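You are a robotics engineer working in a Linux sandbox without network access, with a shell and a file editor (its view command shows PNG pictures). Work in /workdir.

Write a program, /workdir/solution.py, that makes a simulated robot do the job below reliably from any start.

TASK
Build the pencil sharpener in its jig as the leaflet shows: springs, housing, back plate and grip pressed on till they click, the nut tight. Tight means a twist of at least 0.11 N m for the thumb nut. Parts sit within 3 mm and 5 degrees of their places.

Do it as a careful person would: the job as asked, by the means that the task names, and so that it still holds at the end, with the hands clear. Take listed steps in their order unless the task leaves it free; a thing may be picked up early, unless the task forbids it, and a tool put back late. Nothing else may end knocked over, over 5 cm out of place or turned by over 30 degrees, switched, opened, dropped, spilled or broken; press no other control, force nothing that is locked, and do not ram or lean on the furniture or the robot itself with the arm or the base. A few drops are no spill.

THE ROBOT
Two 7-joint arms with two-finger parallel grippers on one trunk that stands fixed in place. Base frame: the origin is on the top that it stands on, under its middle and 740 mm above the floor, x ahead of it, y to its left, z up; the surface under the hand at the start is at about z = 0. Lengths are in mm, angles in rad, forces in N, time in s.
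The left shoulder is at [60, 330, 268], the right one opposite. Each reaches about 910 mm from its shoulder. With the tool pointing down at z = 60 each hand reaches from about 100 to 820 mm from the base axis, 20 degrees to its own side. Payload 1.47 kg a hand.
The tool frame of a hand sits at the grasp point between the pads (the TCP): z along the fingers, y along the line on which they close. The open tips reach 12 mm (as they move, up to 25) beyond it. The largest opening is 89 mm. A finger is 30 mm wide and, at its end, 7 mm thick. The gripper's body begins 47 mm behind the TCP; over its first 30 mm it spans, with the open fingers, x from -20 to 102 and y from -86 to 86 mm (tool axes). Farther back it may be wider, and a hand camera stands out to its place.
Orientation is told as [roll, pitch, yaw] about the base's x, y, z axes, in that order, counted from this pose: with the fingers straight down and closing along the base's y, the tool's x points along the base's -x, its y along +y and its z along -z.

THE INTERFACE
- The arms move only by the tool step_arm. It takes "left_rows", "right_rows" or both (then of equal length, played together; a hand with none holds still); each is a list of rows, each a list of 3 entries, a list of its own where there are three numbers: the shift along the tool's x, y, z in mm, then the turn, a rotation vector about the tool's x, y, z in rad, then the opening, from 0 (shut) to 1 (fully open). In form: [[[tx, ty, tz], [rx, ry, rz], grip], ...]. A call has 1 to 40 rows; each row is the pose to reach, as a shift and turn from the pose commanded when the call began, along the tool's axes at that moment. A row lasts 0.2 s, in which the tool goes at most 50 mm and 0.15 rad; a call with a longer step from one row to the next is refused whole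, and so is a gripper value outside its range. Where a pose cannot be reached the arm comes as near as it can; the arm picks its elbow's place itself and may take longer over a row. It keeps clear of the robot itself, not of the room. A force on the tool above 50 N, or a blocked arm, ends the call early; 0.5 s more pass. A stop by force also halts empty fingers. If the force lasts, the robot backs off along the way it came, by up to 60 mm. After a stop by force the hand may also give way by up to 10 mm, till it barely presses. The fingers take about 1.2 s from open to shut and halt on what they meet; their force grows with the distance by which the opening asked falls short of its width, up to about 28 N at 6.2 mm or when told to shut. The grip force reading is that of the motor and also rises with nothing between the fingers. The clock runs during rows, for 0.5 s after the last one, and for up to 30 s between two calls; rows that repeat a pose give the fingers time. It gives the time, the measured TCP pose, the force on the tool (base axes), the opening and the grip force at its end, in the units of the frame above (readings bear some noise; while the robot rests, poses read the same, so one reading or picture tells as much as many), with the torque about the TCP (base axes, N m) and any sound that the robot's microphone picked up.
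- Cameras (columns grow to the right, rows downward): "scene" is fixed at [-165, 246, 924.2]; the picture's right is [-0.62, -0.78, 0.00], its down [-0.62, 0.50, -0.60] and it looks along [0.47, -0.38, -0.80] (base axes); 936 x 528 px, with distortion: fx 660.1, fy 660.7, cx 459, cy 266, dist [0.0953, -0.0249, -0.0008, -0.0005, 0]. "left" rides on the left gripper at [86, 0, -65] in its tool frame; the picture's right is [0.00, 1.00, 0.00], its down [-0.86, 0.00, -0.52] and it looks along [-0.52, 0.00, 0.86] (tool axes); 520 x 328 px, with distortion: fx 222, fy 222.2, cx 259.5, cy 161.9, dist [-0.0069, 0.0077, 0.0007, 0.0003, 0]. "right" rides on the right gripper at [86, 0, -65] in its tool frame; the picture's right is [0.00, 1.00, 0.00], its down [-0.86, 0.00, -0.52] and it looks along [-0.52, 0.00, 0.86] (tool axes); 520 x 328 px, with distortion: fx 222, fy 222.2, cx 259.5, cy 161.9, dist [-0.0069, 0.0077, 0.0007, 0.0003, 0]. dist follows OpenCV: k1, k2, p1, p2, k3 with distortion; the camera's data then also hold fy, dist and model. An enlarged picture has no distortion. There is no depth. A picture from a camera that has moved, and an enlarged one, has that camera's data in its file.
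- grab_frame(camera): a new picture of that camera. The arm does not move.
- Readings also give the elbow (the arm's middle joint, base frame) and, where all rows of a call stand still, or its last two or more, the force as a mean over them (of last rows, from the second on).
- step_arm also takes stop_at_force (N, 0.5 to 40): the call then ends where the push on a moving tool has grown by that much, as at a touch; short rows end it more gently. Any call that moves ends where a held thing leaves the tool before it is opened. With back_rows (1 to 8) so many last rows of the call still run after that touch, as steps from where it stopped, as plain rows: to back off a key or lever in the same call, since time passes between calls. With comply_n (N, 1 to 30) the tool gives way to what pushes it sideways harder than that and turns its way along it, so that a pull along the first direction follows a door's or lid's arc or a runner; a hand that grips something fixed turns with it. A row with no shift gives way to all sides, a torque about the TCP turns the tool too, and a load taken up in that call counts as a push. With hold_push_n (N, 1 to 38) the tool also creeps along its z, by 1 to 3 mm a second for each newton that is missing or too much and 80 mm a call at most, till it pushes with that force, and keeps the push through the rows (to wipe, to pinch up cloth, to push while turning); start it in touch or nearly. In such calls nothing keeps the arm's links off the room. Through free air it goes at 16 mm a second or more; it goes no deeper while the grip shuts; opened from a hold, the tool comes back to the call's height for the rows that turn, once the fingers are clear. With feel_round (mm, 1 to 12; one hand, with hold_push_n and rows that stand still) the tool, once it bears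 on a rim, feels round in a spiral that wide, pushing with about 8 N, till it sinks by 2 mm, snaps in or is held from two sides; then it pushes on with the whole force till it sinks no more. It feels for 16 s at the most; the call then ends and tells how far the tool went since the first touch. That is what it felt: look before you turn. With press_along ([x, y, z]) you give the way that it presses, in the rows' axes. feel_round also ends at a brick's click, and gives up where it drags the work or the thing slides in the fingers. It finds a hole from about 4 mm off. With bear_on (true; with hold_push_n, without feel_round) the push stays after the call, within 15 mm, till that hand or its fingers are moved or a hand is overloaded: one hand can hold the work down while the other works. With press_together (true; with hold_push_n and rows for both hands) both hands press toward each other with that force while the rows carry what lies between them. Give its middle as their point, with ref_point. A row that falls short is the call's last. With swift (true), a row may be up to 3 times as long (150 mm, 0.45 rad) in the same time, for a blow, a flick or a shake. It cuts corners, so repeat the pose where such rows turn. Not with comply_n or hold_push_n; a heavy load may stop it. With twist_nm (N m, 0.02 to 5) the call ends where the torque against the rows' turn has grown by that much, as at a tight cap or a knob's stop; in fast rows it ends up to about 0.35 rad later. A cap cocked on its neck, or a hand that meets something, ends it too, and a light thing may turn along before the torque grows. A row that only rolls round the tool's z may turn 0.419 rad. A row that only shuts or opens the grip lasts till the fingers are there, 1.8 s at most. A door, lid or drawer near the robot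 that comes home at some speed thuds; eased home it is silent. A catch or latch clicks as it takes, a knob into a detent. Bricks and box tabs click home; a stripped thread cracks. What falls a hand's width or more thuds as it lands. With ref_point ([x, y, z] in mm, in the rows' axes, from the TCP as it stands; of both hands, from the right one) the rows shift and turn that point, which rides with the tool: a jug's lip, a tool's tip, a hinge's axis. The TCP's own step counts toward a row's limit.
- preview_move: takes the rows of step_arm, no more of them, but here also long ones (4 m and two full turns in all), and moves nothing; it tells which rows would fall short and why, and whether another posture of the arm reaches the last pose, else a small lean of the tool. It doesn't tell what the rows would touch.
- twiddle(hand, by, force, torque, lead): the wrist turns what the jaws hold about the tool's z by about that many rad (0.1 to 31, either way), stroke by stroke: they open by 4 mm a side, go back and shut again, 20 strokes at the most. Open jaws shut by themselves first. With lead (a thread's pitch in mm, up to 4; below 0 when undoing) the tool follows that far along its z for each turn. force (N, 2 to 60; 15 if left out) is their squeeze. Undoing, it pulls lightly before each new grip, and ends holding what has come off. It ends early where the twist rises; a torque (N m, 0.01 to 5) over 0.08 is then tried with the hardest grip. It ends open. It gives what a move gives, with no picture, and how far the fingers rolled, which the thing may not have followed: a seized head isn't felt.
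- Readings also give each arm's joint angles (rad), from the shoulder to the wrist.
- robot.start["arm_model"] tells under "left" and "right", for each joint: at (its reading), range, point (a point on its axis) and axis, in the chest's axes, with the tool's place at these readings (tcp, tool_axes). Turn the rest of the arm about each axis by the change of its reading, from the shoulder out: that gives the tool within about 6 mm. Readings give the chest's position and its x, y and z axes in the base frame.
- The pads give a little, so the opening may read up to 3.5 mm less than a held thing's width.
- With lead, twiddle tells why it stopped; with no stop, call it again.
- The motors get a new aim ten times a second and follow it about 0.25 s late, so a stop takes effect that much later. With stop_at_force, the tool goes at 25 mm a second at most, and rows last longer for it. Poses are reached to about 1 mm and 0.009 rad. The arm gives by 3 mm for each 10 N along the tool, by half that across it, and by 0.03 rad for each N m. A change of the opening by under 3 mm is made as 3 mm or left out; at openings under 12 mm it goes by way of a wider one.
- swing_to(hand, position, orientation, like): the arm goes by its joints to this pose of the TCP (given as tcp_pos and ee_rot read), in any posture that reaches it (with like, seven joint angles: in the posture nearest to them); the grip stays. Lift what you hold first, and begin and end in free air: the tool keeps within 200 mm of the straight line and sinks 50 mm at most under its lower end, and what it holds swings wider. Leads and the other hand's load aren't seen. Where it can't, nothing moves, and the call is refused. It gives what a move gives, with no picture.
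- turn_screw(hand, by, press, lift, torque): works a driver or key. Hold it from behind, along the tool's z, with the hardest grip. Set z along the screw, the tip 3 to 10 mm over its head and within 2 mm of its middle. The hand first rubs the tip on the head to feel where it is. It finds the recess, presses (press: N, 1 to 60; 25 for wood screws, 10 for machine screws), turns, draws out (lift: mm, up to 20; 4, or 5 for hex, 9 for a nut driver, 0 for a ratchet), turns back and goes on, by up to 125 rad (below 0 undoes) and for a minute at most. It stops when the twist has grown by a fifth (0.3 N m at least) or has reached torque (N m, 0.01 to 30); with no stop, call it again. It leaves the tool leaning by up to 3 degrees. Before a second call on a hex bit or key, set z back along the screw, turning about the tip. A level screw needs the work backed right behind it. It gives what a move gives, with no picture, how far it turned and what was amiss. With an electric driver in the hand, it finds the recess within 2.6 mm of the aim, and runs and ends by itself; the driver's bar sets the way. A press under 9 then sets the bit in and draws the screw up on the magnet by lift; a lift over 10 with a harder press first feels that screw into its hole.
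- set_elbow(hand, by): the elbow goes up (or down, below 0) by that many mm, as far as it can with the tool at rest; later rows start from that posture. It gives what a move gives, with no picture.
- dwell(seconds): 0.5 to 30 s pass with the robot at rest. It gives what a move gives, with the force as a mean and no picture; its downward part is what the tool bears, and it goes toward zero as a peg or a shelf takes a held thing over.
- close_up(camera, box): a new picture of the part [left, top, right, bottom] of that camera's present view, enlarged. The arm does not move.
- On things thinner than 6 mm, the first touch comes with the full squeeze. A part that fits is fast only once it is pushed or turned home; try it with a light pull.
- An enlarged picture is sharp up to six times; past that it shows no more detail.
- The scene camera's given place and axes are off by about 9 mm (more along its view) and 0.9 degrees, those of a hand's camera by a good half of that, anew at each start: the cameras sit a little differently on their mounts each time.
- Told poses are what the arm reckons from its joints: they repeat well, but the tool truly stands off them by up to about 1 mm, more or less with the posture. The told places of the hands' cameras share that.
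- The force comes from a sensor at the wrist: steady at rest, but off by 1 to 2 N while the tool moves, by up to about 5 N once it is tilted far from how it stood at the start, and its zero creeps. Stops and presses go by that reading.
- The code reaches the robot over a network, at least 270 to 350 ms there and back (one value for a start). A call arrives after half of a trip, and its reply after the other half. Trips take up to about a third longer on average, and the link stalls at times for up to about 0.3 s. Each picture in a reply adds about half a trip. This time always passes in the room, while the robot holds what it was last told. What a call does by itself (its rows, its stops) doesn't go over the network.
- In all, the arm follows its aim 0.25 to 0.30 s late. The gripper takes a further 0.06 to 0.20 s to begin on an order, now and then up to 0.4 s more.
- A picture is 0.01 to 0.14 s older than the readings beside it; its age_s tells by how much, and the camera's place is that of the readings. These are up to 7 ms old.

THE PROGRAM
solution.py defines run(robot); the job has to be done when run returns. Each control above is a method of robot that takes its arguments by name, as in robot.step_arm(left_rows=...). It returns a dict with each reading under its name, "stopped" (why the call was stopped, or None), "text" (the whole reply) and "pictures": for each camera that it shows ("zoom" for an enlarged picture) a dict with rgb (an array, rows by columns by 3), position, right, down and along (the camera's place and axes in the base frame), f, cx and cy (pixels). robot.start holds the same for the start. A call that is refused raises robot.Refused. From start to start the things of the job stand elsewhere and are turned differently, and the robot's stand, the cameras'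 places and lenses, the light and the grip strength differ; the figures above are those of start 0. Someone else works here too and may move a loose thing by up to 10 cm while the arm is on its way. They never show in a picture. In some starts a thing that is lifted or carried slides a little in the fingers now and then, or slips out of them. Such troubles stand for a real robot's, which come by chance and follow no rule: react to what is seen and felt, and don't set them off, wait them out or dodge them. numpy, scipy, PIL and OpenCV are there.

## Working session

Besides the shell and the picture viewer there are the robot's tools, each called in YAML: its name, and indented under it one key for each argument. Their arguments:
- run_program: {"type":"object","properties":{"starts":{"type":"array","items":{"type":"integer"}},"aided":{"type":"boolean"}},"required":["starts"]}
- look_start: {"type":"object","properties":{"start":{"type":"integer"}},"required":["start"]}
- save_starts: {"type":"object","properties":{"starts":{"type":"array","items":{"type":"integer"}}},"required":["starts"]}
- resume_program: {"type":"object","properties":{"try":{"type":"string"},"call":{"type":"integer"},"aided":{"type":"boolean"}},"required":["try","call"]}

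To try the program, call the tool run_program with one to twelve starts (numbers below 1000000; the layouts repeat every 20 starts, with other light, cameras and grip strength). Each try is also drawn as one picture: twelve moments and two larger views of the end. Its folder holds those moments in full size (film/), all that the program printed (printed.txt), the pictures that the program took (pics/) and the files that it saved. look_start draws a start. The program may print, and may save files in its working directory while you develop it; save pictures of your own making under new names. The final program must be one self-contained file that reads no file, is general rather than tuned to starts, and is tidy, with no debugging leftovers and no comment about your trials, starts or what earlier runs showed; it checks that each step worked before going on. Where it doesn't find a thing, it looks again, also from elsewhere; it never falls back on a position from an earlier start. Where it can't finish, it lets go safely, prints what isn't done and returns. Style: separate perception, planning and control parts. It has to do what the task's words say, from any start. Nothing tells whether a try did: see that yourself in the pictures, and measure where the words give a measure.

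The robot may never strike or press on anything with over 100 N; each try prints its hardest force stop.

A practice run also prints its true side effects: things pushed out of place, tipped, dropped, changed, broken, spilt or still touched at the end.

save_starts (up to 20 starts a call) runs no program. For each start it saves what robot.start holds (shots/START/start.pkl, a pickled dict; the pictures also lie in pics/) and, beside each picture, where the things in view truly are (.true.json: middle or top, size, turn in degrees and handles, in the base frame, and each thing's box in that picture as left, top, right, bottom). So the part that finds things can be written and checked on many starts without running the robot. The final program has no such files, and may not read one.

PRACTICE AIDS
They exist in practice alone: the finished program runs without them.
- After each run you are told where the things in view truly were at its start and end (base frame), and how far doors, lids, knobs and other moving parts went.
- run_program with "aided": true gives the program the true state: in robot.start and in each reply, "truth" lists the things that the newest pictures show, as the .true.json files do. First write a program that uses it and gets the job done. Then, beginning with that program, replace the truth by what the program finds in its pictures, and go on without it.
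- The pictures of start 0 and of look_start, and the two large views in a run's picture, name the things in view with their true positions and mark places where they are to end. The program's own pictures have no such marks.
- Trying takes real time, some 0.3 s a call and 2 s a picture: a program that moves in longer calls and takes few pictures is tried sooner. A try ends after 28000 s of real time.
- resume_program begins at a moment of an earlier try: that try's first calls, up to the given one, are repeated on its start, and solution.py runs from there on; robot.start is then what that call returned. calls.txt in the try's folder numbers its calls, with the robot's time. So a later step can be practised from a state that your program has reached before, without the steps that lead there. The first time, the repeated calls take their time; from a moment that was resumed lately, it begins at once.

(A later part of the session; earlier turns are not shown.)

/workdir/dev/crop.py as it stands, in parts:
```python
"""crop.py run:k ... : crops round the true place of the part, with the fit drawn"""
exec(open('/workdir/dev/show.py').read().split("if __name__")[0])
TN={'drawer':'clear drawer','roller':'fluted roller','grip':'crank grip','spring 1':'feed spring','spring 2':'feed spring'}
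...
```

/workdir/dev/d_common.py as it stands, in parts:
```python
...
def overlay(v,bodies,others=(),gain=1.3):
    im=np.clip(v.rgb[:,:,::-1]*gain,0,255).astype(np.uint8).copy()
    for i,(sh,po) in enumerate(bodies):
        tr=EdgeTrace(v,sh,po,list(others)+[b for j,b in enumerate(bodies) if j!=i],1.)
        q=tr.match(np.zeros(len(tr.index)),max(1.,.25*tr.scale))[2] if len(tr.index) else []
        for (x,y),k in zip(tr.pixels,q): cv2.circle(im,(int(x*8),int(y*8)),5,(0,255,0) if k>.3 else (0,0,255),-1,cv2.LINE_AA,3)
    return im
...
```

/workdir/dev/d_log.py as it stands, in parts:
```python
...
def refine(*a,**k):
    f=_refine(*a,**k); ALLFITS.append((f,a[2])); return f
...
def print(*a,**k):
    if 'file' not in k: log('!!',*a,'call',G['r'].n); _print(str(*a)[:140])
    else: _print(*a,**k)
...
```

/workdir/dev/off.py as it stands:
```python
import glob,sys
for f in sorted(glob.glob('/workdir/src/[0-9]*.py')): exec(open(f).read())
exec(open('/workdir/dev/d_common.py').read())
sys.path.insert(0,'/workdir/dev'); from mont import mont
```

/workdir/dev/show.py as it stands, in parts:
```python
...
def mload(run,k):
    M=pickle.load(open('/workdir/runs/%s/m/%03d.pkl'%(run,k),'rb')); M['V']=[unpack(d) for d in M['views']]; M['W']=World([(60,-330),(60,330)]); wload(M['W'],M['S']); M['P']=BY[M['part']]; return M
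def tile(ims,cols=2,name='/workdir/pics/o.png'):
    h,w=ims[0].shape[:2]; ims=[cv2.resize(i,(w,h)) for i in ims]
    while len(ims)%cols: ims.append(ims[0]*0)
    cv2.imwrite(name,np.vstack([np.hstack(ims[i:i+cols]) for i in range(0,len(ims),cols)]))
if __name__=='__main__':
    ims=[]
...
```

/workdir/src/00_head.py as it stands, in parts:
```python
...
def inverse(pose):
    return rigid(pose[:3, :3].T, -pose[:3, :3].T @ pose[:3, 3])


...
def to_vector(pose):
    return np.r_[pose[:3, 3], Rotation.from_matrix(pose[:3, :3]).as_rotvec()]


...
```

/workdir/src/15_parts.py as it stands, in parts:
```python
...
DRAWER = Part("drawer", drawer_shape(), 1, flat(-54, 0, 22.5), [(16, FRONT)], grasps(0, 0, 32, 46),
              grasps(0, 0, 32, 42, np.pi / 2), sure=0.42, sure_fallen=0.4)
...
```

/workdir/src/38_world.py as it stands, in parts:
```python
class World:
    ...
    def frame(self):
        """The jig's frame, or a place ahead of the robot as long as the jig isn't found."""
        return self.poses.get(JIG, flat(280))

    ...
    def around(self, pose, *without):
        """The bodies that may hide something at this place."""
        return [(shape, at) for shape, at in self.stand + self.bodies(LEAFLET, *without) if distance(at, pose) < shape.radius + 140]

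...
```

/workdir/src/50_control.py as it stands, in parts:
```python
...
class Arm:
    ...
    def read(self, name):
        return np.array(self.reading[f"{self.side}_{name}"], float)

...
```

```bash
cd /workdir; sed -n 136,284p runs/047_start130/log.txt | cut -c1-190; ls runs/047_start130 | head -40
```

```text
== fit the spindle call 245 t 380.4 real 547 cpu 36 pics 83
   approach right fit [268.66   0.39 136.05   1.39   0.  ] w8 aside0.0 lean0.0 c0.3 t388.7
  064 locate pegged block 0.71 [-0.2 -0.2 -0.0|-0.000 -0.000 -0.005] True truth[0.1 0.8 5.8] yaw -78.0 tilt 0
  065 locate spindle 0.61 [0.1 0.1 -0.1|-0.000 -0.000 -0.011] True truth[-0.2  0.8 -0.2] yaw -78.0 tilt 0
  066 locate spindle 0.62 [-0.3 0.2 -0.2|-0.000 -0.000 0.012] True truth[-0.4  0.5 -0.1] yaw -78.0 tilt 0
  067 locate_held spindle 0.62 (firm 0.62 loose 0.66) [0.0 0.4 -0.4|-0.002 0.005 0.022]  truth[-0.5  0.9  0.3] yaw -78.0 tilt 0
  068 locate_held spindle 0.65 (firm 0.65 loose 0.67) [-0.1 0.4 -0.3|-0.002 0.004 -0.003]  truth[-0.6  0.5  0.6] yaw -78.0 tilt 0
   grasp w 8.0 now 8.0 F[ 0.1 -0.1 -0.1]
DROP C spindle [ 295.49 -120.65   99.15]
!! Setback in 'fit the spindle': dropped on purpose. call 263
   seek spindle 0.11 [ 324.34 -198.67]
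   seek_fallen 069 spindle 0.22 at [ 227.89 -121.15   88.94] tilt 1.65 views 6 truth[ -1.6  -7.8 -16.8] yaw 159.0 tilt 44
   seek spindle 0.10 [72.14 -9.61]
   seek_fallen 070 spindle 0.30 at [ 248.46 -117.81    0.57] tilt 0.02 views 6 truth[15.6 -0.7 29.4] yaw 159.0 tilt 44
   seek spindle 0.11 [ 287.02 -203.12]
   seek_fallen 071 spindle 0.28 at [ 280.64 -127.15   35.28] tilt 0.47 views 6 truth[7.  5.1 0.2] yaw 159.0 tilt 44
   seek spindle 0.10 [ 243.53 -338.94]
   seek_fallen 072 spindle 0.17 at [ 262.45 -118.81    0.34] tilt 0.05 views 6 truth[ 8.9 -0.9 29.8] yaw 159.0 tilt 44
   seek spindle 0.13 [ 243.27 -358.89]
   seek_fallen 073 spindle 0.40 at [252.81 -61.36   8.34] tilt 1.62 views 6 truth[ 44.1 -86.2  62.5] yaw 159.0 tilt 44
   seek spindle 0.10 [310.06  34.34]
   seek_fallen 074 spindle 0.45 at [ 298.   -120.2    43.47] tilt 0.76 views 6 truth[0.2 0.3 0.3] yaw 159.0 tilt 44
   approach right FETCH [211.4    1.14 155.98  -0.97  -1.1 ] w8 aside-16 lean-1.1 c2.4 t568.7
  075 locate spindle 0.64 [0.1 -0.6 -0.0|-0.003 -0.001 0.003] True truth[ 0.2 -0.2  0.3] yaw 159.0 tilt 44
  076 locate spindle 0.70 [-0.0 0.5 -0.0|0.002 0.000 -0.002] True truth[0.3 0.2 0.4] yaw 159.0 tilt 44
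  077 locate_held spindle 0.48 (firm 0.48 loose 0.50) [0.0 2.0 0.3|-0.016 0.022 -0.116]  truth[-0.1 -0.3 -0.1] yaw 160.0 tilt 44
  078 locate_held spindle 0.31 (firm 0.18 loose 0.31) SLID [1.2 2.4 -2.2|-0.014 -0.039 -0.179]  truth[1.2 0.5 3.3] yaw 163.0 tilt 45
  079 locate_held spindle 0.43 (firm 0.25 loose 0.43) SLID [-2.0 2.4 0.5|-0.012 -0.047 -0.185]  truth[ 2.5  0.6 -0.7] yaw 163.0 tilt 45
   grasp w 8.3 now 8.0 F[0.  1.6 0.9]
  080 locate_held spindle 0.43 (firm 0.29 loose 0.43) SLID [3.8 4.4 -1.3|-0.018 0.067 -0.358]  truth[ 1.5 -0.2  1.2] yaw -168.0 tilt 18
  081 locate_held spindle 0.49 (firm 0.38 loose 0.49) SLID [6.5 4.5 -3.3|-0.015 0.110 -0.375]  truth[2.3 0.4 3.9] yaw -168.0 tilt 18
  082 locate_held spindle 0.49 (firm 0.49 loose 0.50) [6.8 4.5 -3.5|-0.011 0.086 -0.392]  truth[2.4 0.5 4.7] yaw -157.0 tilt 3
  083 locate_jig jig 0.41 [-0.9 0.3 -0.2|-0.000 0.000 -0.003]  
  084 locate_fitted bush 0.31 [1.0 -0.3 -0.0|-0.000 0.000 0.000] seat [0.2 -0.8 -0.0|-0.000 0.000 -0.001]  truth[-1.   2.7  2.1] yaw -65.0 tilt 20
   line_up 14 [0.2 0.1 0.2|-0.001 0.001 0.003]
   feel_down [1.2 0.1 -3.1|-0.001 -0.001 0.003] F[-0.6 -0.3  0.2] w8.0
  085 locate_fitted spindle 0.71 [-1.1 -0.7 -0.0|0.001 -0.004 0.232] seat [0.2 -0.1 -0.0|0.001 -0.004 0.484]  truth[ 0.3  0.3 -0. ] yaw -153.0 tilt 0
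  086 seated spindle 0.51 [-0.9 -0.9 -0.1|0.001 -0.002 0.172] seat [0.2 -0.1 -0.1|0.001 -0.002 0.175] True truth[ 0.7 -0.7  0.1] yaw -153.0 tilt 0
== saved after fit the spindle call 354
== turn the spindle to its place call 354 t 626.9 real 998 cpu 130 pics 134
  087 locate_spindle spindle 0.50 [-0.1 0.0 0.3|-0.000 0.002 -0.202] seat [0.1 -0.2 0.3|0.000 -0.002 0.482]  truth[ 0.2  0.3 -0.3] yaw -153.0 tilt 0
   roll -0.48 z113.6 w33.6
  088 locate_spindle spindle 0.53 [-0.6 -0.0 0.4|0.000 -0.001 0.101] seat [-0.4 -0.0 0.4|0.002 -0.004 0.000]  truth[ 0.   0.8 -0.5] yaw 180.0 tilt 0
   truth [('spindle', [293.0, -119.0, 77.0], 180.0, 0), ('crank', [227.0, -469.0, 12.0], -98.0, 0), ('thumb nut', [194.0, -546.0, 7.0], -89.0, 0)] jig yaw -0.1
== saved after turn the spindle to its place call 379
== fit the roller call 379 t 670.2 real 1055 cpu 135 pics 141
   approach right fit [264.35   0.19  90.19  -0.     0.  ] w12 aside0.0 lean0.0 c0.0 t679.0
  089 locate pegged block 0.84 [0.1 0.0 -0.1|-0.000 0.000 0.004] True truth[0.1 0.9 6. ] yaw -78.0 tilt 0
  090 locate roller 0.85 [0.1 -0.2 -0.0|-0.000 0.000 -0.000] True truth[ 0.4  0.4 -0.2] yaw -78.0 tilt 0
  091 locate roller 0.85 [-0.0 -0.0 0.0|-0.000 -0.000 -0.000] True truth[ 0.4  0.4 -0.2] yaw -78.0 tilt 0
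  092 locate_held roller 0.82 (firm 0.82 loose 0.82) [0.0 0.4 -0.4|-0.003 -0.001 -0.002]  truth[ 0.6  0.9 -0.2] yaw -78.0 tilt 0
  093 locate_held roller 0.84 (firm 0.84 loose 0.85) [-0.0 0.4 -0.4|-0.003 -0.001 -0.002]  truth[0.4 0.4 0.4] yaw -78.0 tilt 0
   grasp w 12.2 now 12.2 F[-0.5 -0.6 -0.5]
  094 locate_held roller 0.83 (firm 0.83 loose 0.84) [0.0 0.4 -0.4|-0.002 -0.001 -0.002]  truth[ 0.8  1.1 -0. ] yaw -89.0 tilt 1
  095 locate_held roller 0.73 (firm 0.73 loose 0.77) [-0.1 0.4 -0.5|-0.003 -0.002 -0.002]  truth[0.1 1.1 0.8] yaw -89.0 tilt 1
  096 locate_jig jig 0.47 [0.1 -0.8 0.0|-0.000 -0.000 0.002]  
  097 locate_fitted spindle 0.61 [-0.5 -0.6 0.0|-0.001 0.005 -0.023] seat [-0.3 -0.7 0.0|0.001 0.002 -0.022]  truth[ 0.3  0.9 -0.1] yaw 180.0 tilt 0
   line_up 29 [-0.2 0.1 0.7|-0.005 -0.004 -0.002]
   feel_down [-0.1 0.1 13.6|-0.005 -0.004 -0.002] F[-0.2 -0.5 -0.2] w12.2
  098 locate_fitted spindle 0.57 [0.3 0.0 0.0|-0.002 -0.001 0.284] seat [0.0 -0.7 0.0|-0.000 0.002 0.014]  truth[ 0.6  1.1 -0.1] yaw 180.0 tilt 0
  099 locate_fitted roller 0.54 [-0.2 0.2 -0.0|0.000 0.000 -0.000] seat [-0.2 0.7 -0.0|0.000 0.000 -0.000]  truth[ 0.8  0.9 -0.1] yaw -88.0 tilt 0
  100 seated roller 0.54 [-0.3 0.2 -0.0|0.002 0.003 0.000] seat [-0.3 0.8 -0.0|0.002 0.003 0.000] True truth[ 0.9  0.9 -0. ] yaw -88.0 tilt 0
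== saved after fit the roller call 409
== fit the ring gear call 409 t 712.4 real 1117 cpu 138 pics 151
   approach right FETCH [118.05  -0.33  60.69   0.04   0.3 ] w42 aside12 lean0.3 c0.9 t724.2
  101 locate ring gear 0.67 [0.2 -0.1 -0.2|0.000 0.000 -0.009] True truth[ 0.6  0.4 -0.2] yaw -48.0 tilt 0
  102 locate ring gear 0.63 [0.2 0.1 -0.1|0.000 0.000 -0.001] True truth[ 0.8  0.5 -0.1] yaw -48.0 tilt 0
  103 locate_held ring gear 0.60 (firm 0.60 loose 0.60) [0.0 0.6 -0.6|-0.006 0.005 0.005]  truth[ 1.   0.2 -0.1] yaw -48.0 tilt 0
  104 locate_held ring gear 0.56 (firm 0.56 loose 0.56) [0.1 0.6 -0.7|-0.005 0.006 0.009]  truth[ 1.2 -0.2  0.1] yaw -48.0 tilt 0
   grasp w 41.6 now 41.6 F[ 0.2 -1.1  0.1]
  105 locate_held ring gear 0.56 (firm 0.56 loose 0.56) [0.1 0.6 -0.7|-0.005 0.005 0.009]  truth[ 0.2 -0.2  0.1] yaw -48.0 tilt 0
   # 430 step_arm touch  [304.4, -447.3, 29.2] t 748.6
   set_down [270.57  -0.45  64.2    0.15   0.31]
   approach right fit [275.19  -0.45  57.02  -0.39  -0.  ] w42 aside0.0 lean0.0 c0.1 t759.5
  106 locate ring gear 0.66 [0.6 -0.1 -0.3|-0.000 -0.000 0.003] True truth[ 0.2  0.1 -0.1] yaw -48.0 tilt 0
  107 locate ring gear 0.63 [-0.3 0.1 -0.2|-0.000 -0.000 -0.004] True truth[0.6 0.  0.1] yaw -48.0 tilt 0
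  108 locate_held ring gear 0.60 (firm 0.60 loose 0.61) [0.3 0.5 -1.0|-0.007 -0.008 0.001]  truth[0.9 0.4 0.3] yaw -48.0 tilt 0
  109 locate_held ring gear 0.53 (firm 0.53 loose 0.53) [0.4 0.5 -1.0|-0.008 -0.007 -0.002]  truth[ 0.4 -0.   0.7] yaw -48.0 tilt 0
   grasp w 41.6 now 41.6 F[-0.1 -1.3 -0.4]
  110 locate_held ring gear 0.52 (firm 0.52 loose 0.52) [0.5 0.6 -1.0|-0.008 -0.004 -0.003]  truth[1.  0.1 0.3] yaw -45.0 tilt 0
  111 locate_held ring gear 0.52 (firm 0.52 loose 0.53) [0.4 0.5 -1.1|-0.008 -0.006 0.001]  truth[0.5 0.8 0.9] yaw -45.0 tilt 0
  112 locate_jig jig 0.37 [-0.2 0.5 -0.4|-0.000 0.000 -0.009]  
  113 locate_fitted front plate 0.52 [-0.2 0.4 0.0|0.000 -0.000 0.007] seat [-0.7 0.1 -0.1|0.000 -0.000 0.007]  truth[0.  1.  0.4] yaw -90.0 tilt 0
   line_up 14 [-0.5 0.5 -0.1|0.005 -0.009 -0.000]
   # 456 step_arm touch  [296.0, -119.6, 97.2] t 791.2
   feel_down [0.2 -0.7 -0.2|-0.002 0.003 -0.000] F[-0.6 -0.7  0.5] w41.6
  114 locate_fitted spindle 0.67 [-0.2 0.5 -0.0|0.001 -0.001 0.255] seat [-0.1 -0.1 0.0|0.001 0.001 0.020]  truth[0.6 0.1 0.3] yaw 180.0 tilt 0
  115 locate_fitted ring gear 0.58 [-0.0 -0.6 -0.0|-0.000 -0.000 0.000] seat [-0.3 0.1 -0.0|-0.000 -0.000 0.007]  truth[0.6 0.  0.4] yaw -45.0 tilt 0
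  116 seated ring gear 0.60 [-0.1 -0.5 -0.3|-0.004 -0.006 -0.005] seat [-0.4 0.2 -0.3|-0.004 -0.006 0.002] True truth[ 0.7 -0.1  0.6] yaw -45.0 tilt 0
== saved after fit the ring gear call 461
== fit the housing call 461 t 797.2 real 1230 cpu 144 pics 165
   approach right fit [666.09   1.12  98.57  -1.02  -0.  ] w58 aside0.0 lean0.0 c0.3 t805.9
  117 locate housing 0.83 [0.2 -0.1 -0.2|0.000 -0.000 -0.001] True truth[-0.6  0.7 -0.2] yaw -85.0 tilt 0
  118 locate housing 0.82 [-0.3 0.1 -0.1|0.000 -0.000 -0.000] True truth[-0.3  0.6 -0.1] yaw -85.0 tilt 0
  119 locate_held housing 0.82 (firm 0.82 loose 0.82) [0.3 0.4 -0.6|-0.008 0.002 0.002]  truth[-0.4  0.2 -0.2] yaw -85.0 tilt 0
  120 locate_held housing 0.88 (firm 0.88 loose 0.88) [0.2 0.4 -0.6|-0.008 0.001 0.002]  truth[-0.2  0.1  0.2] yaw -85.0 tilt 0
   grasp w 57.9 now 57.9 F[-0.5 -0.6 -1.5]
  121 locate_held housing 0.89 (firm 0.89 loose 0.89) [0.2 0.4 -0.5|-0.008 0.001 0.001]  truth[-0.6  0.6  0.3] yaw -90.0 tilt 0
  122 locate_held housing 0.88 (firm 0.88 loose 0.88) [0.2 0.4 -0.5|-0.008 0.002 0.001]  truth[-0.2  0.3  0.5] yaw -90.0 tilt 0
  123 locate_jig jig 0.39 [0.9 -0.2 -0.2|-0.000 0.000 0.004]  
  124 locate_fitted front plate 0.42 [0.1 0.0 0.0|0.000 0.000 -0.005] seat [-0.6 0.2 -0.0|0.000 0.000 0.002]  truth[0.1 0.1 0.5] yaw -90.0 tilt 0
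   line_up 56 [0.3 -0.7 -0.3|0.005 0.005 -0.002]
   # 486 step_arm touch  [267.9, -121.1, 108.0] t 838.3
   feel_down [-0.6 -0.3 9.4|-0.002 -0.002 0.004] F[ 3.1 -1.   4. ] w57.9
  125 locate_held housing 0.79 (firm 0.45 loose 0.79) SLID [-1.2 0.4 -0.3|-0.007 -0.119 0.000]  truth[-0.   0.2 -0.2] yaw -90.0 tilt 7
  126 locate_held housing 0.81 (firm 0.39 loose 0.81) SLID [-1.2 0.3 -0.4|-0.007 -0.118 -0.000]  truth[-0.1  0.1 -0.1] yaw -90.0 tilt 7
!! Setback in 'fit the housing': the housing has slid in the fingers. call 500
  127 locate_held housing 0.89 (firm 0.89 loose 0.89) [-1.2 0.4 -0.2|-0.005 -0.119 0.000]  truth[ 0.  -0.  -0.9] yaw -90.0 tilt 8
   # 510 step_arm touch  [187.9, 52.1, 57.5] t 887.2
   set_down [402.48   1.25  92.5   -1.25  -0.12]
   approach right fit [403.26   1.24  98.57  -1.24  -0.  ] w58 aside0.0 lean0.0 c0.3 t897.1
  128 locate housing 0.88 [-0.0 -0.1 -0.1|-0.000 -0.000 -0.003] True truth[-0.1  0.1 -0.3] yaw -90.0 tilt 0
  129 locate housing 0.87 [0.1 0.1 0.0|-0.000 -0.000 0.001] True truth[-0.2  0.  -0.3] yaw -90.0 tilt 0
  130 locate_held housing 0.85 (firm 0.85 loose 0.85) [0.2 0.3 -0.1|-0.001 0.004 -0.001]  truth[-0.2  0.6 -0.2] yaw -90.0 tilt 0
  131 locate_held housing 0.90 (firm 0.90 loose 0.90) [0.1 0.3 -0.1|-0.001 0.003 -0.001]  truth[-0.1  0.6 -0.5] yaw -90.0 tilt 0
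   grasp w 57.9 now 57.9 F[-0.6 -0.5 -0.9]
  132 locate_held housing 0.89 (firm 0.89 loose 0.89) [0.1 0.3 -0.0|-0.001 0.003 -0.001]  truth[-0.   0.2 -0.7] yaw -90.0 tilt 0
  133 locate_held housing 0.87 (firm 0.87 loose 0.87) [0.1 0.3 -0.1|-0.001 0.004 -0.001]  truth[-0.5  0.5 -0.7] yaw -90.0 tilt 0
  134 locate_jig jig 0.38 [-0.7 -0.3 0.6|0.000 0.000 0.000]  
  135 locate_fitted front plate 0.46 [0.1 -0.1 0.0|-0.000 0.000 -0.002] seat [-0.6 0.1 -0.0|-0.000 0.000 0.005]  truth[-0.2  0.7 -0.1] yaw -90.0 tilt 0
   line_up 56 [-0.0 0.3 0.2|-0.000 -0.008 -0.006]
   # 537 step_arm touch  [268.1, -120.1, 111.1] t 927.4
   # 542 step_arm touch  [269.4, -120.3, 99.2] t 934.0
   # 547 step_arm touch  [268.4, -119.2, 97.3] t 940.3
   feel_down [0.7 -1.2 9.0|-0.002 0.000 -0.003] F[ 1.6  1.  -0.2] w57.9
  136 locate_held housing 0.79 (firm 0.50 loose 0.79) SLID [-1.1 0.3 0.2|-0.002 -0.089 -0.001]  truth[ 0.1 -0.2 -0.3] yaw -90.0 tilt 5
  137 locate_held housing 0.81 (firm 0.53 loose 0.81) SLID [-1.1 0.3 0.1|-0.001 -0.089 -0.001]  truth[ 0.  -0.2 -0.2] yaw -90.0 tilt 5
  138 locate_jig jig 0.43 [0.8 0.1 0.1|0.000 0.000 -0.004]  
  139 locate_fitted front plate 0.43 [0.1 -0.2 0.0|-0.000 -0.000 0.001] seat [-0.6 -0.0 -0.1|-0.000 -0.000 0.008]  truth[-0.1  0.6 -0.2] yaw -90.0 tilt 0
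   # 552 step_arm touch  [267.1, -120.3, 97.4] t 952.8
   line_up 8 [1.7 0.1 1.3|0.001 -0.018 0.000]
   # 553 step_arm touch  [266.9, -120.0, 97.1] t 954.0
   # 558 step_arm touch  [271.2, -120.0, 96.1] t 960.2
   # 563 step_arm touch  [269.8, -119.7, 96.9] t 966.5
   # 568 step_arm touch  [269.5, -118.8, 96.1] t 973.0
   # 573 step_arm touch  [269.4, -120.3, 95.3] t 979.2
   # 578 step_arm touch  [270.0, -119.8, 94.9] t 985.5
   # 583 step_arm touch  [268.6, -120.4, 96.1] t 991.7
   # 588 step_arm touch  [268.1, -119.5, 95.9] t 997.9
   # 593 step_arm touch  [269.0, -120.9, 95.1] t 1004.1
   # 597 step_arm touch  [269.9, -119.6, 96.0] t 1009.0
   # 602 step_arm touch  [267.9, -120.2, 95.2] t 1015.2
   # 607 step_arm touch  [267.7, -119.0, 95.6] t 1021.3
   # 611 step_arm touch  [268.9, -121.4, 96.7] t 1026.2
!! Setback in 'fit the housing': the housing catches on something. call 611
  140 locate_held housing 0.89 (firm 0.47 loose 0.89) SLID [-2.2 0.4 1.4|-0.005 -0.189 -0.001]  truth[0.1 0.4 0.2] yaw -90.0 tilt 11
  141 locate_held housing 0.89 (firm 0.48 loose 0.89) SLID [-2.3 0.3 1.4|-0.005 -0.188 -0.002]  truth[0.1 0.3 0.2] yaw -90.0 tilt 11
  142 locate_held housing 0.88 (firm 0.88 loose 0.88) [-2.2 0.4 1.4|-0.005 -0.187 -0.001]  truth[ 0.  -0.  -0.3] yaw -90.0 tilt 0
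!! Setback in 'fit the housing': the housing has slid in the fingers. call 621
calls.txt
film
film.png
log.txt
m
pics
printed.txt
solution.py
st_103.0.pkl
st_147.1.pkl
st_193.2.pkl
st_238.2.pkl
st_287.3.pkl
st_336.0.pkl
st_380.4.pkl
st_626.9.pkl
st_66.5.pkl
st_670.2.pkl
st_712.4.pkl
st_797.2.pkl
```

```bash
cd /workdir; cat dev/show.py | head -40; cat > /tmp/c.py <<'E'
exec(open('/workdir/dev/show.py').read().split("if __name__")[0])
for k in (63,66,74,77,79,84,86,100,116,124,126,135,139,150,170):
    try:
        M=mload('047_start130',k)
        T=M['truth']
        print(k,{n:(np.round(t['centre'],1).tolist(),t.get('yaw'),t.get('tilt')) for n,t in T.items() if n in('drawer','bush','front plate')})
    except Exception as e: print(k,repr(e)[:100])
E
python /tmp/c.py 2>&1 | cut -c1-220 | head -30; sed -n 1,150p src/15_parts.py | grep -n "def drawer_shape" -A22; grep -n "def front_plate_shape" -A24 src/15_parts.py
```

```text
"""show.py run k1 k2 ... : overlays of logged measurements"""
exec(open('/workdir/dev/off.py').read())
ALL=[JIG,BLOCK,LEAFLET]+STEPS; BY={p.name:p for p in ALL}
def wload(W,S):
    W.poses={BY[n]:v for n,v in S['poses'].items()}; W.last_seen={BY[n]:v for n,v in S['last_seen'].items()}; W.pegged=[BY[n] for n in S['pegged']]; W.fitted=[BY[n] for n in S['fitted']]; W.table=S['table']
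def unpack(d): return View(dict(rgb=cv2.imdecode(d['png'],1),f=d['f'],cx=d['cx'],cy=d['cy']),d['hand'],d['mount'],d['opening'])
def mload(run,k):
    M=pickle.load(open('/workdir/runs/%s/m/%03d.pkl'%(run,k),'rb')); M['V']=[unpack(d) for d in M['views']]; M['W']=World([(60,-330),(60,330)]); wload(M['W'],M['S']); M['P']=BY[M['part']]; return M
def tile(ims,cols=2,name='/workdir/pics/o.png'):
    h,w=ims[0].shape[:2]; ims=[cv2.resize(i,(w,h)) for i in ims]
    while len(ims)%cols: ims.append(ims[0]*0)
    cv2.imwrite(name,np.vstack([np.hstack(ims[i:i+cols]) for i in range(0,len(ims),cols)]))
if __name__=='__main__':
    ims=[]
    for k in sys.argv[2:]:
        M=mload(sys.argv[1],int(k)); W=M['W']; P=M['P']
        for v in M['V'][-1:]: ims.append(overlay(v,[(W.shape(P),M['pose'])],W.around(M['pose'],*W.members(P))))
    tile(ims)
63 AttributeError("'list' object has no attribute 'items'")
66 AttributeError("'list' object has no attribute 'items'")
74 AttributeError("'list' object has no attribute 'items'")
77 AttributeError("'list' object has no attribute 'items'")
79 AttributeError("'list' object has no attribute 'items'")
84 AttributeError("'list' object has no attribute 'items'")
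86 AttributeError("'list' object has no attribute 'items'")
100 AttributeError("'list' object has no attribute 'items'")
116 AttributeError("'list' object has no attribute 'items'")
124 AttributeError("'list' object has no attribute 'items'")
126 AttributeError("'list' object has no attribute 'items'")
135 AttributeError("'list' object has no attribute 'items'")
139 AttributeError("'list' object has no attribute 'items'")
150 AttributeError("'list' object has no attribute 'items'")
170 AttributeError("'list' object has no attribute 'items'")
62:def drawer_shape():
63-    shape = Shape(1.0)
64-    shape.solid(rectangle(-21, 21, -23, 23), 0, 54, "clear", clear=True)
65-    for z, inset, weight in ((2, 0, 1.0), (52, 0, 0.7), (54, 1, 0.7)):
66-        shape.rim(inset - 21, 21 - inset, inset - 23, 23 - inset, z, weight=weight)
67-    shape.uprights(-21, 21, -23, 23, 2, 52, weight=0.6)
68-    for side in (1, -1):
69-        shape.line((21, side * 20, 3), (21, side * 20, 51), (1, 0, 0))
70-        shape.line((side * 20, -22, 0), (side * 20, 22, 0), (side, 0, 0))
71-    shape.solid(rectangle(12.1, 16.3, -19.8, 19.8), 54, 54.1, "red")
72-    shape.rim(12.1, 16.3, -19.8, 19.8, 54.1, weight=2)
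73-    return shape
74-
75-
76-def sleeve_shape(radius, height, bore, colour):
77-    shape = Shape(0.5)
78-    shape.cylinder(0, 0, radius, 0, height, colour, bore=bore, bevel=0.4)
79-    return shape
80-
81-
82-def spindle_shape():
83-    shape = Shape(0.5)
84-    shape.cylinder(0, 0, 3.5, 2, 10, "steel")
38:def front_plate_shape():
39-    shape = Shape(1.0)
40-    window, bores = (-75.5, -32.5, -23.5, 23.5), [(0, 0, 4.55)] + [(x, y, 3.1) for x, y in RODS]
41-    shape.box(*BODY, 0, 8, "teal", BODY_CORNERS, [rectangle(*window)] + [circle(*bore) for bore in bores], bevel=0.5)
42-    for z in (0, 8):
43-        shape.rim(*window, z, side=-1)
44-        for x, y, r in bores:
45-            shape.arc(x, y, z, r, side=-1)
46-    shape.cylinder(0, 0, 11, 8, 12.5, "teal", bore=8.4)
47-    for x, y in POSTS:
48-        shape.cylinder(x, y, 4, 8, 48, "teal")
49-        shape.pin(x, y, 2, 48, 58, "teal", 1.2)
50-    for lip in ((-21, 9, 24, 25.6), (-21, 9, -25.6, -24), (25, 26.6, -9, 9), (-78.6, -77, -9, 9)):
51-        shape.box(*lip, 8, 12, "teal", bevel=0.6, weight=0.4)
52-    return shape
53-
54-
55-def spring_shape():
56-    shape = Shape(0.5)
57-    shape.cylinder(0, 0, 5, 0.6, 20, "steel", weight=0.4, foot=1)
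58-    shape.cylinder(0, 0, 5, 20, 29, "black")
59-    return shape
60-
61-
62-def drawer_shape():
```

```bash
cd /workdir; cat > /tmp/c.py <<'E'
exec(open('/workdir/dev/show.py').read().split("if __name__")[0])
for k in (63,66,74,77,79,84,86,100,116,124,126,135,139,150,170):
    try:
        M=mload('047_start130',k)
        T=M['truth']
        print(k,{t['name']:(np.round(t.get('centre',t.get('middle')),1).tolist(),t.get('yaw'),t.get('tilt')) for t in T if t['name'] in('drawer','bush','front plate')})
    except Exception as e: print(k,repr(e)[:100], T[0].keys())
E
python /tmp/c.py 2>&1 | cut -c1-220 | head -30; python dev/crop.py 047_start130:63 047_start130:116 047_start130:86 047_start130:100 2>&1 | cut -c1-200 | tail -3
```

```text
63 {'front plate': ([270.0, -120.0, 52.0], -90.0, 0), 'bush': ([296.0, -120.0, 38.0], -67.0, 0)}
66 {'front plate': ([270.0, -120.0, 52.0], -90.0, 0), 'bush': ([296.0, -120.0, 38.0], -67.0, 0)}
74 {'front plate': ([270.0, -120.0, 52.0], -90.0, 0), 'bush': ([296.0, -120.0, 38.0], -68.0, 0)}
77 {'front plate': ([270.0, -120.0, 52.0], -90.0, 0), 'bush': ([296.0, -119.0, 38.0], -67.0, 4)}
79 {'front plate': ([269.0, -119.0, 52.0], -90.0, 0), 'bush': ([295.0, -118.0, 40.0], -65.0, 20)}
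84 {'front plate': ([269.0, -119.0, 52.0], -90.0, 0), 'bush': ([295.0, -118.0, 40.0], -65.0, 20)}
86 {'front plate': ([269.0, -119.0, 52.0], -90.0, 0), 'bush': ([296.0, -119.0, 38.0], -67.0, 0)}
100 {'front plate': ([269.0, -119.0, 52.0], -90.0, 0), 'bush': ([296.0, -119.0, 38.0], -67.0, 0)}
116 {'front plate': ([270.0, -120.0, 52.0], -90.0, 0), 'bush': ([296.0, -120.0, 38.0], -67.0, 0)}
124 {'front plate': ([270.0, -120.0, 52.0], -90.0, 0), 'bush': ([296.0, -120.0, 38.0], -67.0, 0)}
126 {'front plate': ([270.0, -120.0, 52.0], -90.0, 0), 'bush': ([297.0, -120.0, 38.0], -67.0, 0)}
135 {'front plate': ([269.0, -120.0, 52.0], -90.0, 0), 'bush': ([296.0, -120.0, 38.0], -67.0, 0)}
139 {'front plate': ([270.0, -120.0, 52.0], -90.0, 0), 'bush': ([296.0, -120.0, 38.0], -67.0, 0)}
150 {'front plate': ([271.0, -120.0, 52.0], -90.0, 0), 'bush': ([297.0, -120.0, 38.0], -67.0, 0)}
170 {'front plate': ([271.0, -120.0, 52.0], -90.0, 0), 'bush': ([297.0, -120.0, 38.0], -68.0, 0)}
```

View /workdir/pics/o.png

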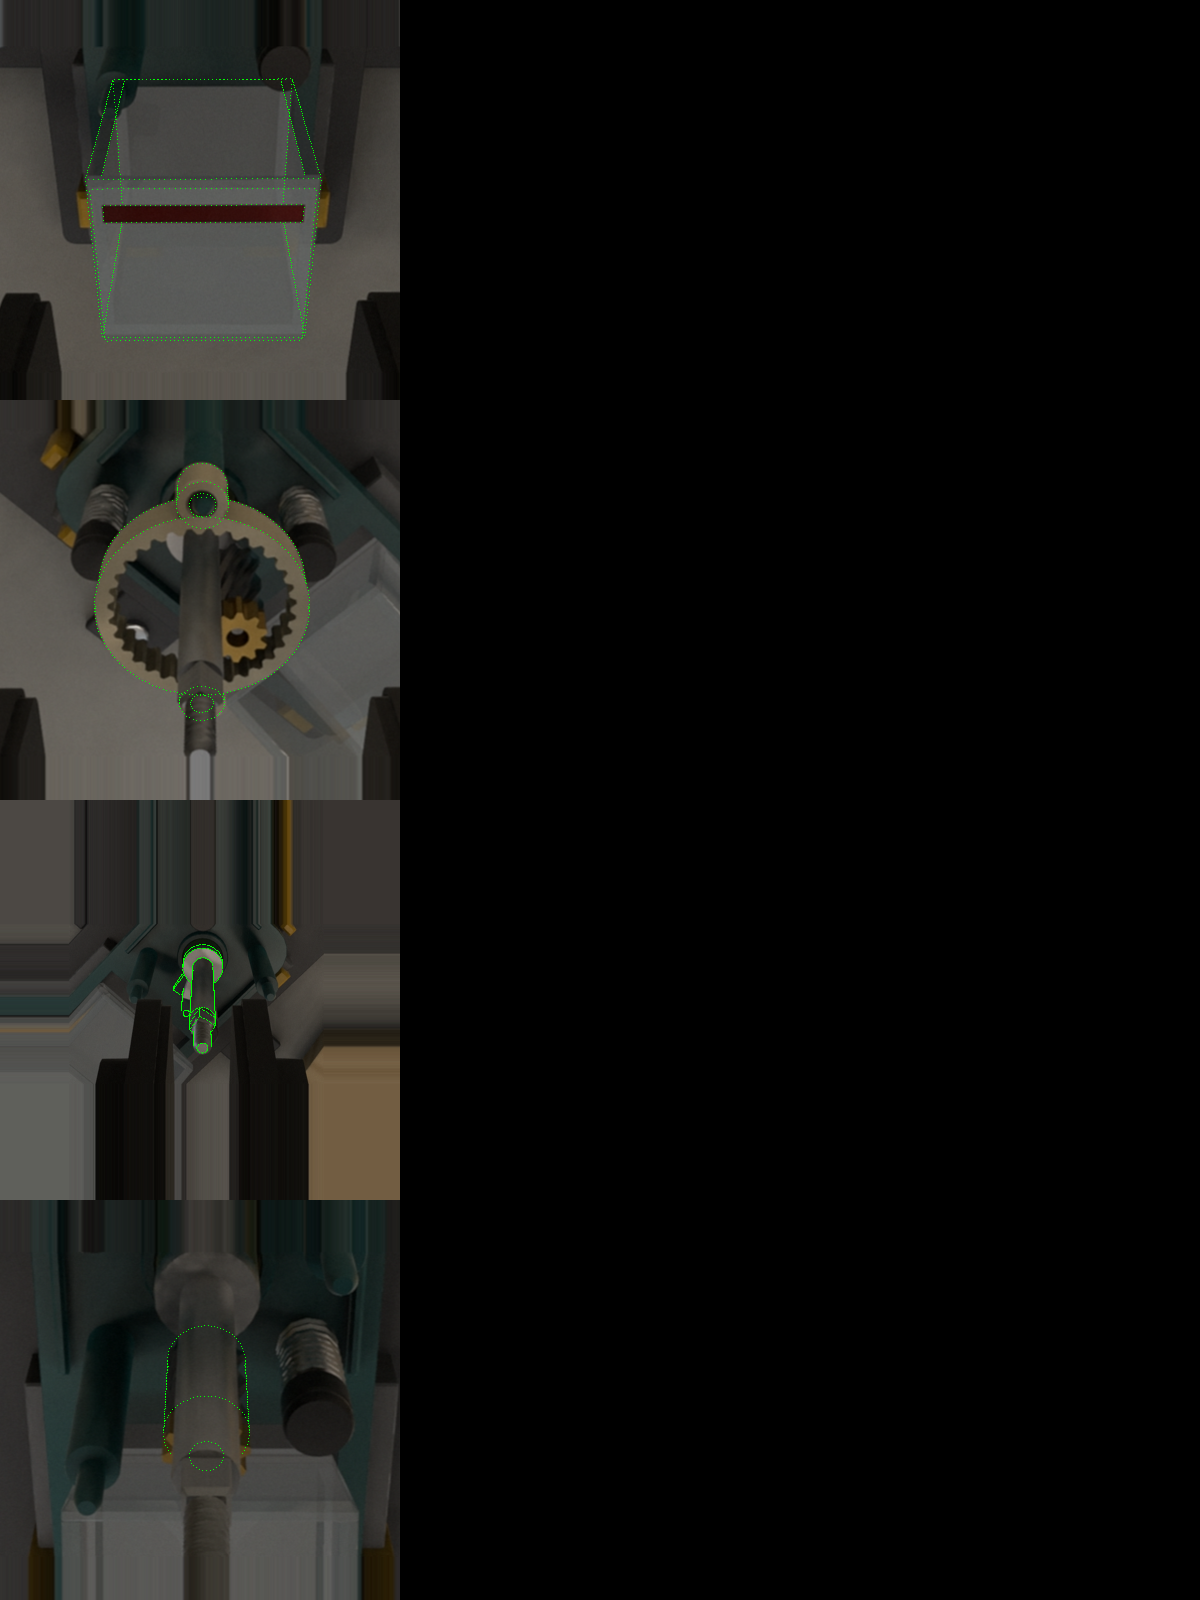

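```bash
cd /workdir; cat > /tmp/c.py <<'E'
exec(open('/workdir/dev/show.py').read().split("if __name__")[0])
ims=[]
for k in (63,74,83,87,88,96,112,123):
    M=mload('047_start130',k); W=M['W']; pose=W.frame@DRAWER.seat
    fit=refine(M['V'],DRAWER.shape,pose,(1,1,1,.03,.03,.05),W.around(pose,DRAWER))
    print(k,round(fit.score,2),np.round(to_vector(inverse(pose)@fit.pose),3))
    if k in(83,88,96,112): ims.append(overlay(M['V'][0],[(DRAWER.shape,pose)],W.around(pose,DRAWER)))
tile(ims)
E
python /tmp/c.py 2>&1 | cut -c1-220 | head -30
```

```text
63 0.54 [ 0.614 -0.462 -0.401 -0.    -0.028 -0.   ]
74 0.45 [-1.225 -0.09   0.419 -0.005 -0.008  0.   ]
83 0.13 [-0.376  0.947  0.158 -0.014  0.006  0.011]
87 0.11 [ 0.875 -0.078  1.989  0.045  0.019  0.02 ]
88 0.12 [ 2.985 -0.064  1.945  0.018 -0.021  0.028]
96 0.2 [-0.577 -1.008  0.832 -0.009 -0.005  0.075]
112 0.22 [-0.518  0.855  0.051 -0.002  0.011 -0.074]
123 0.29 [-2.531 -0.441 -0.876  0.006 -0.017  0.008]
```

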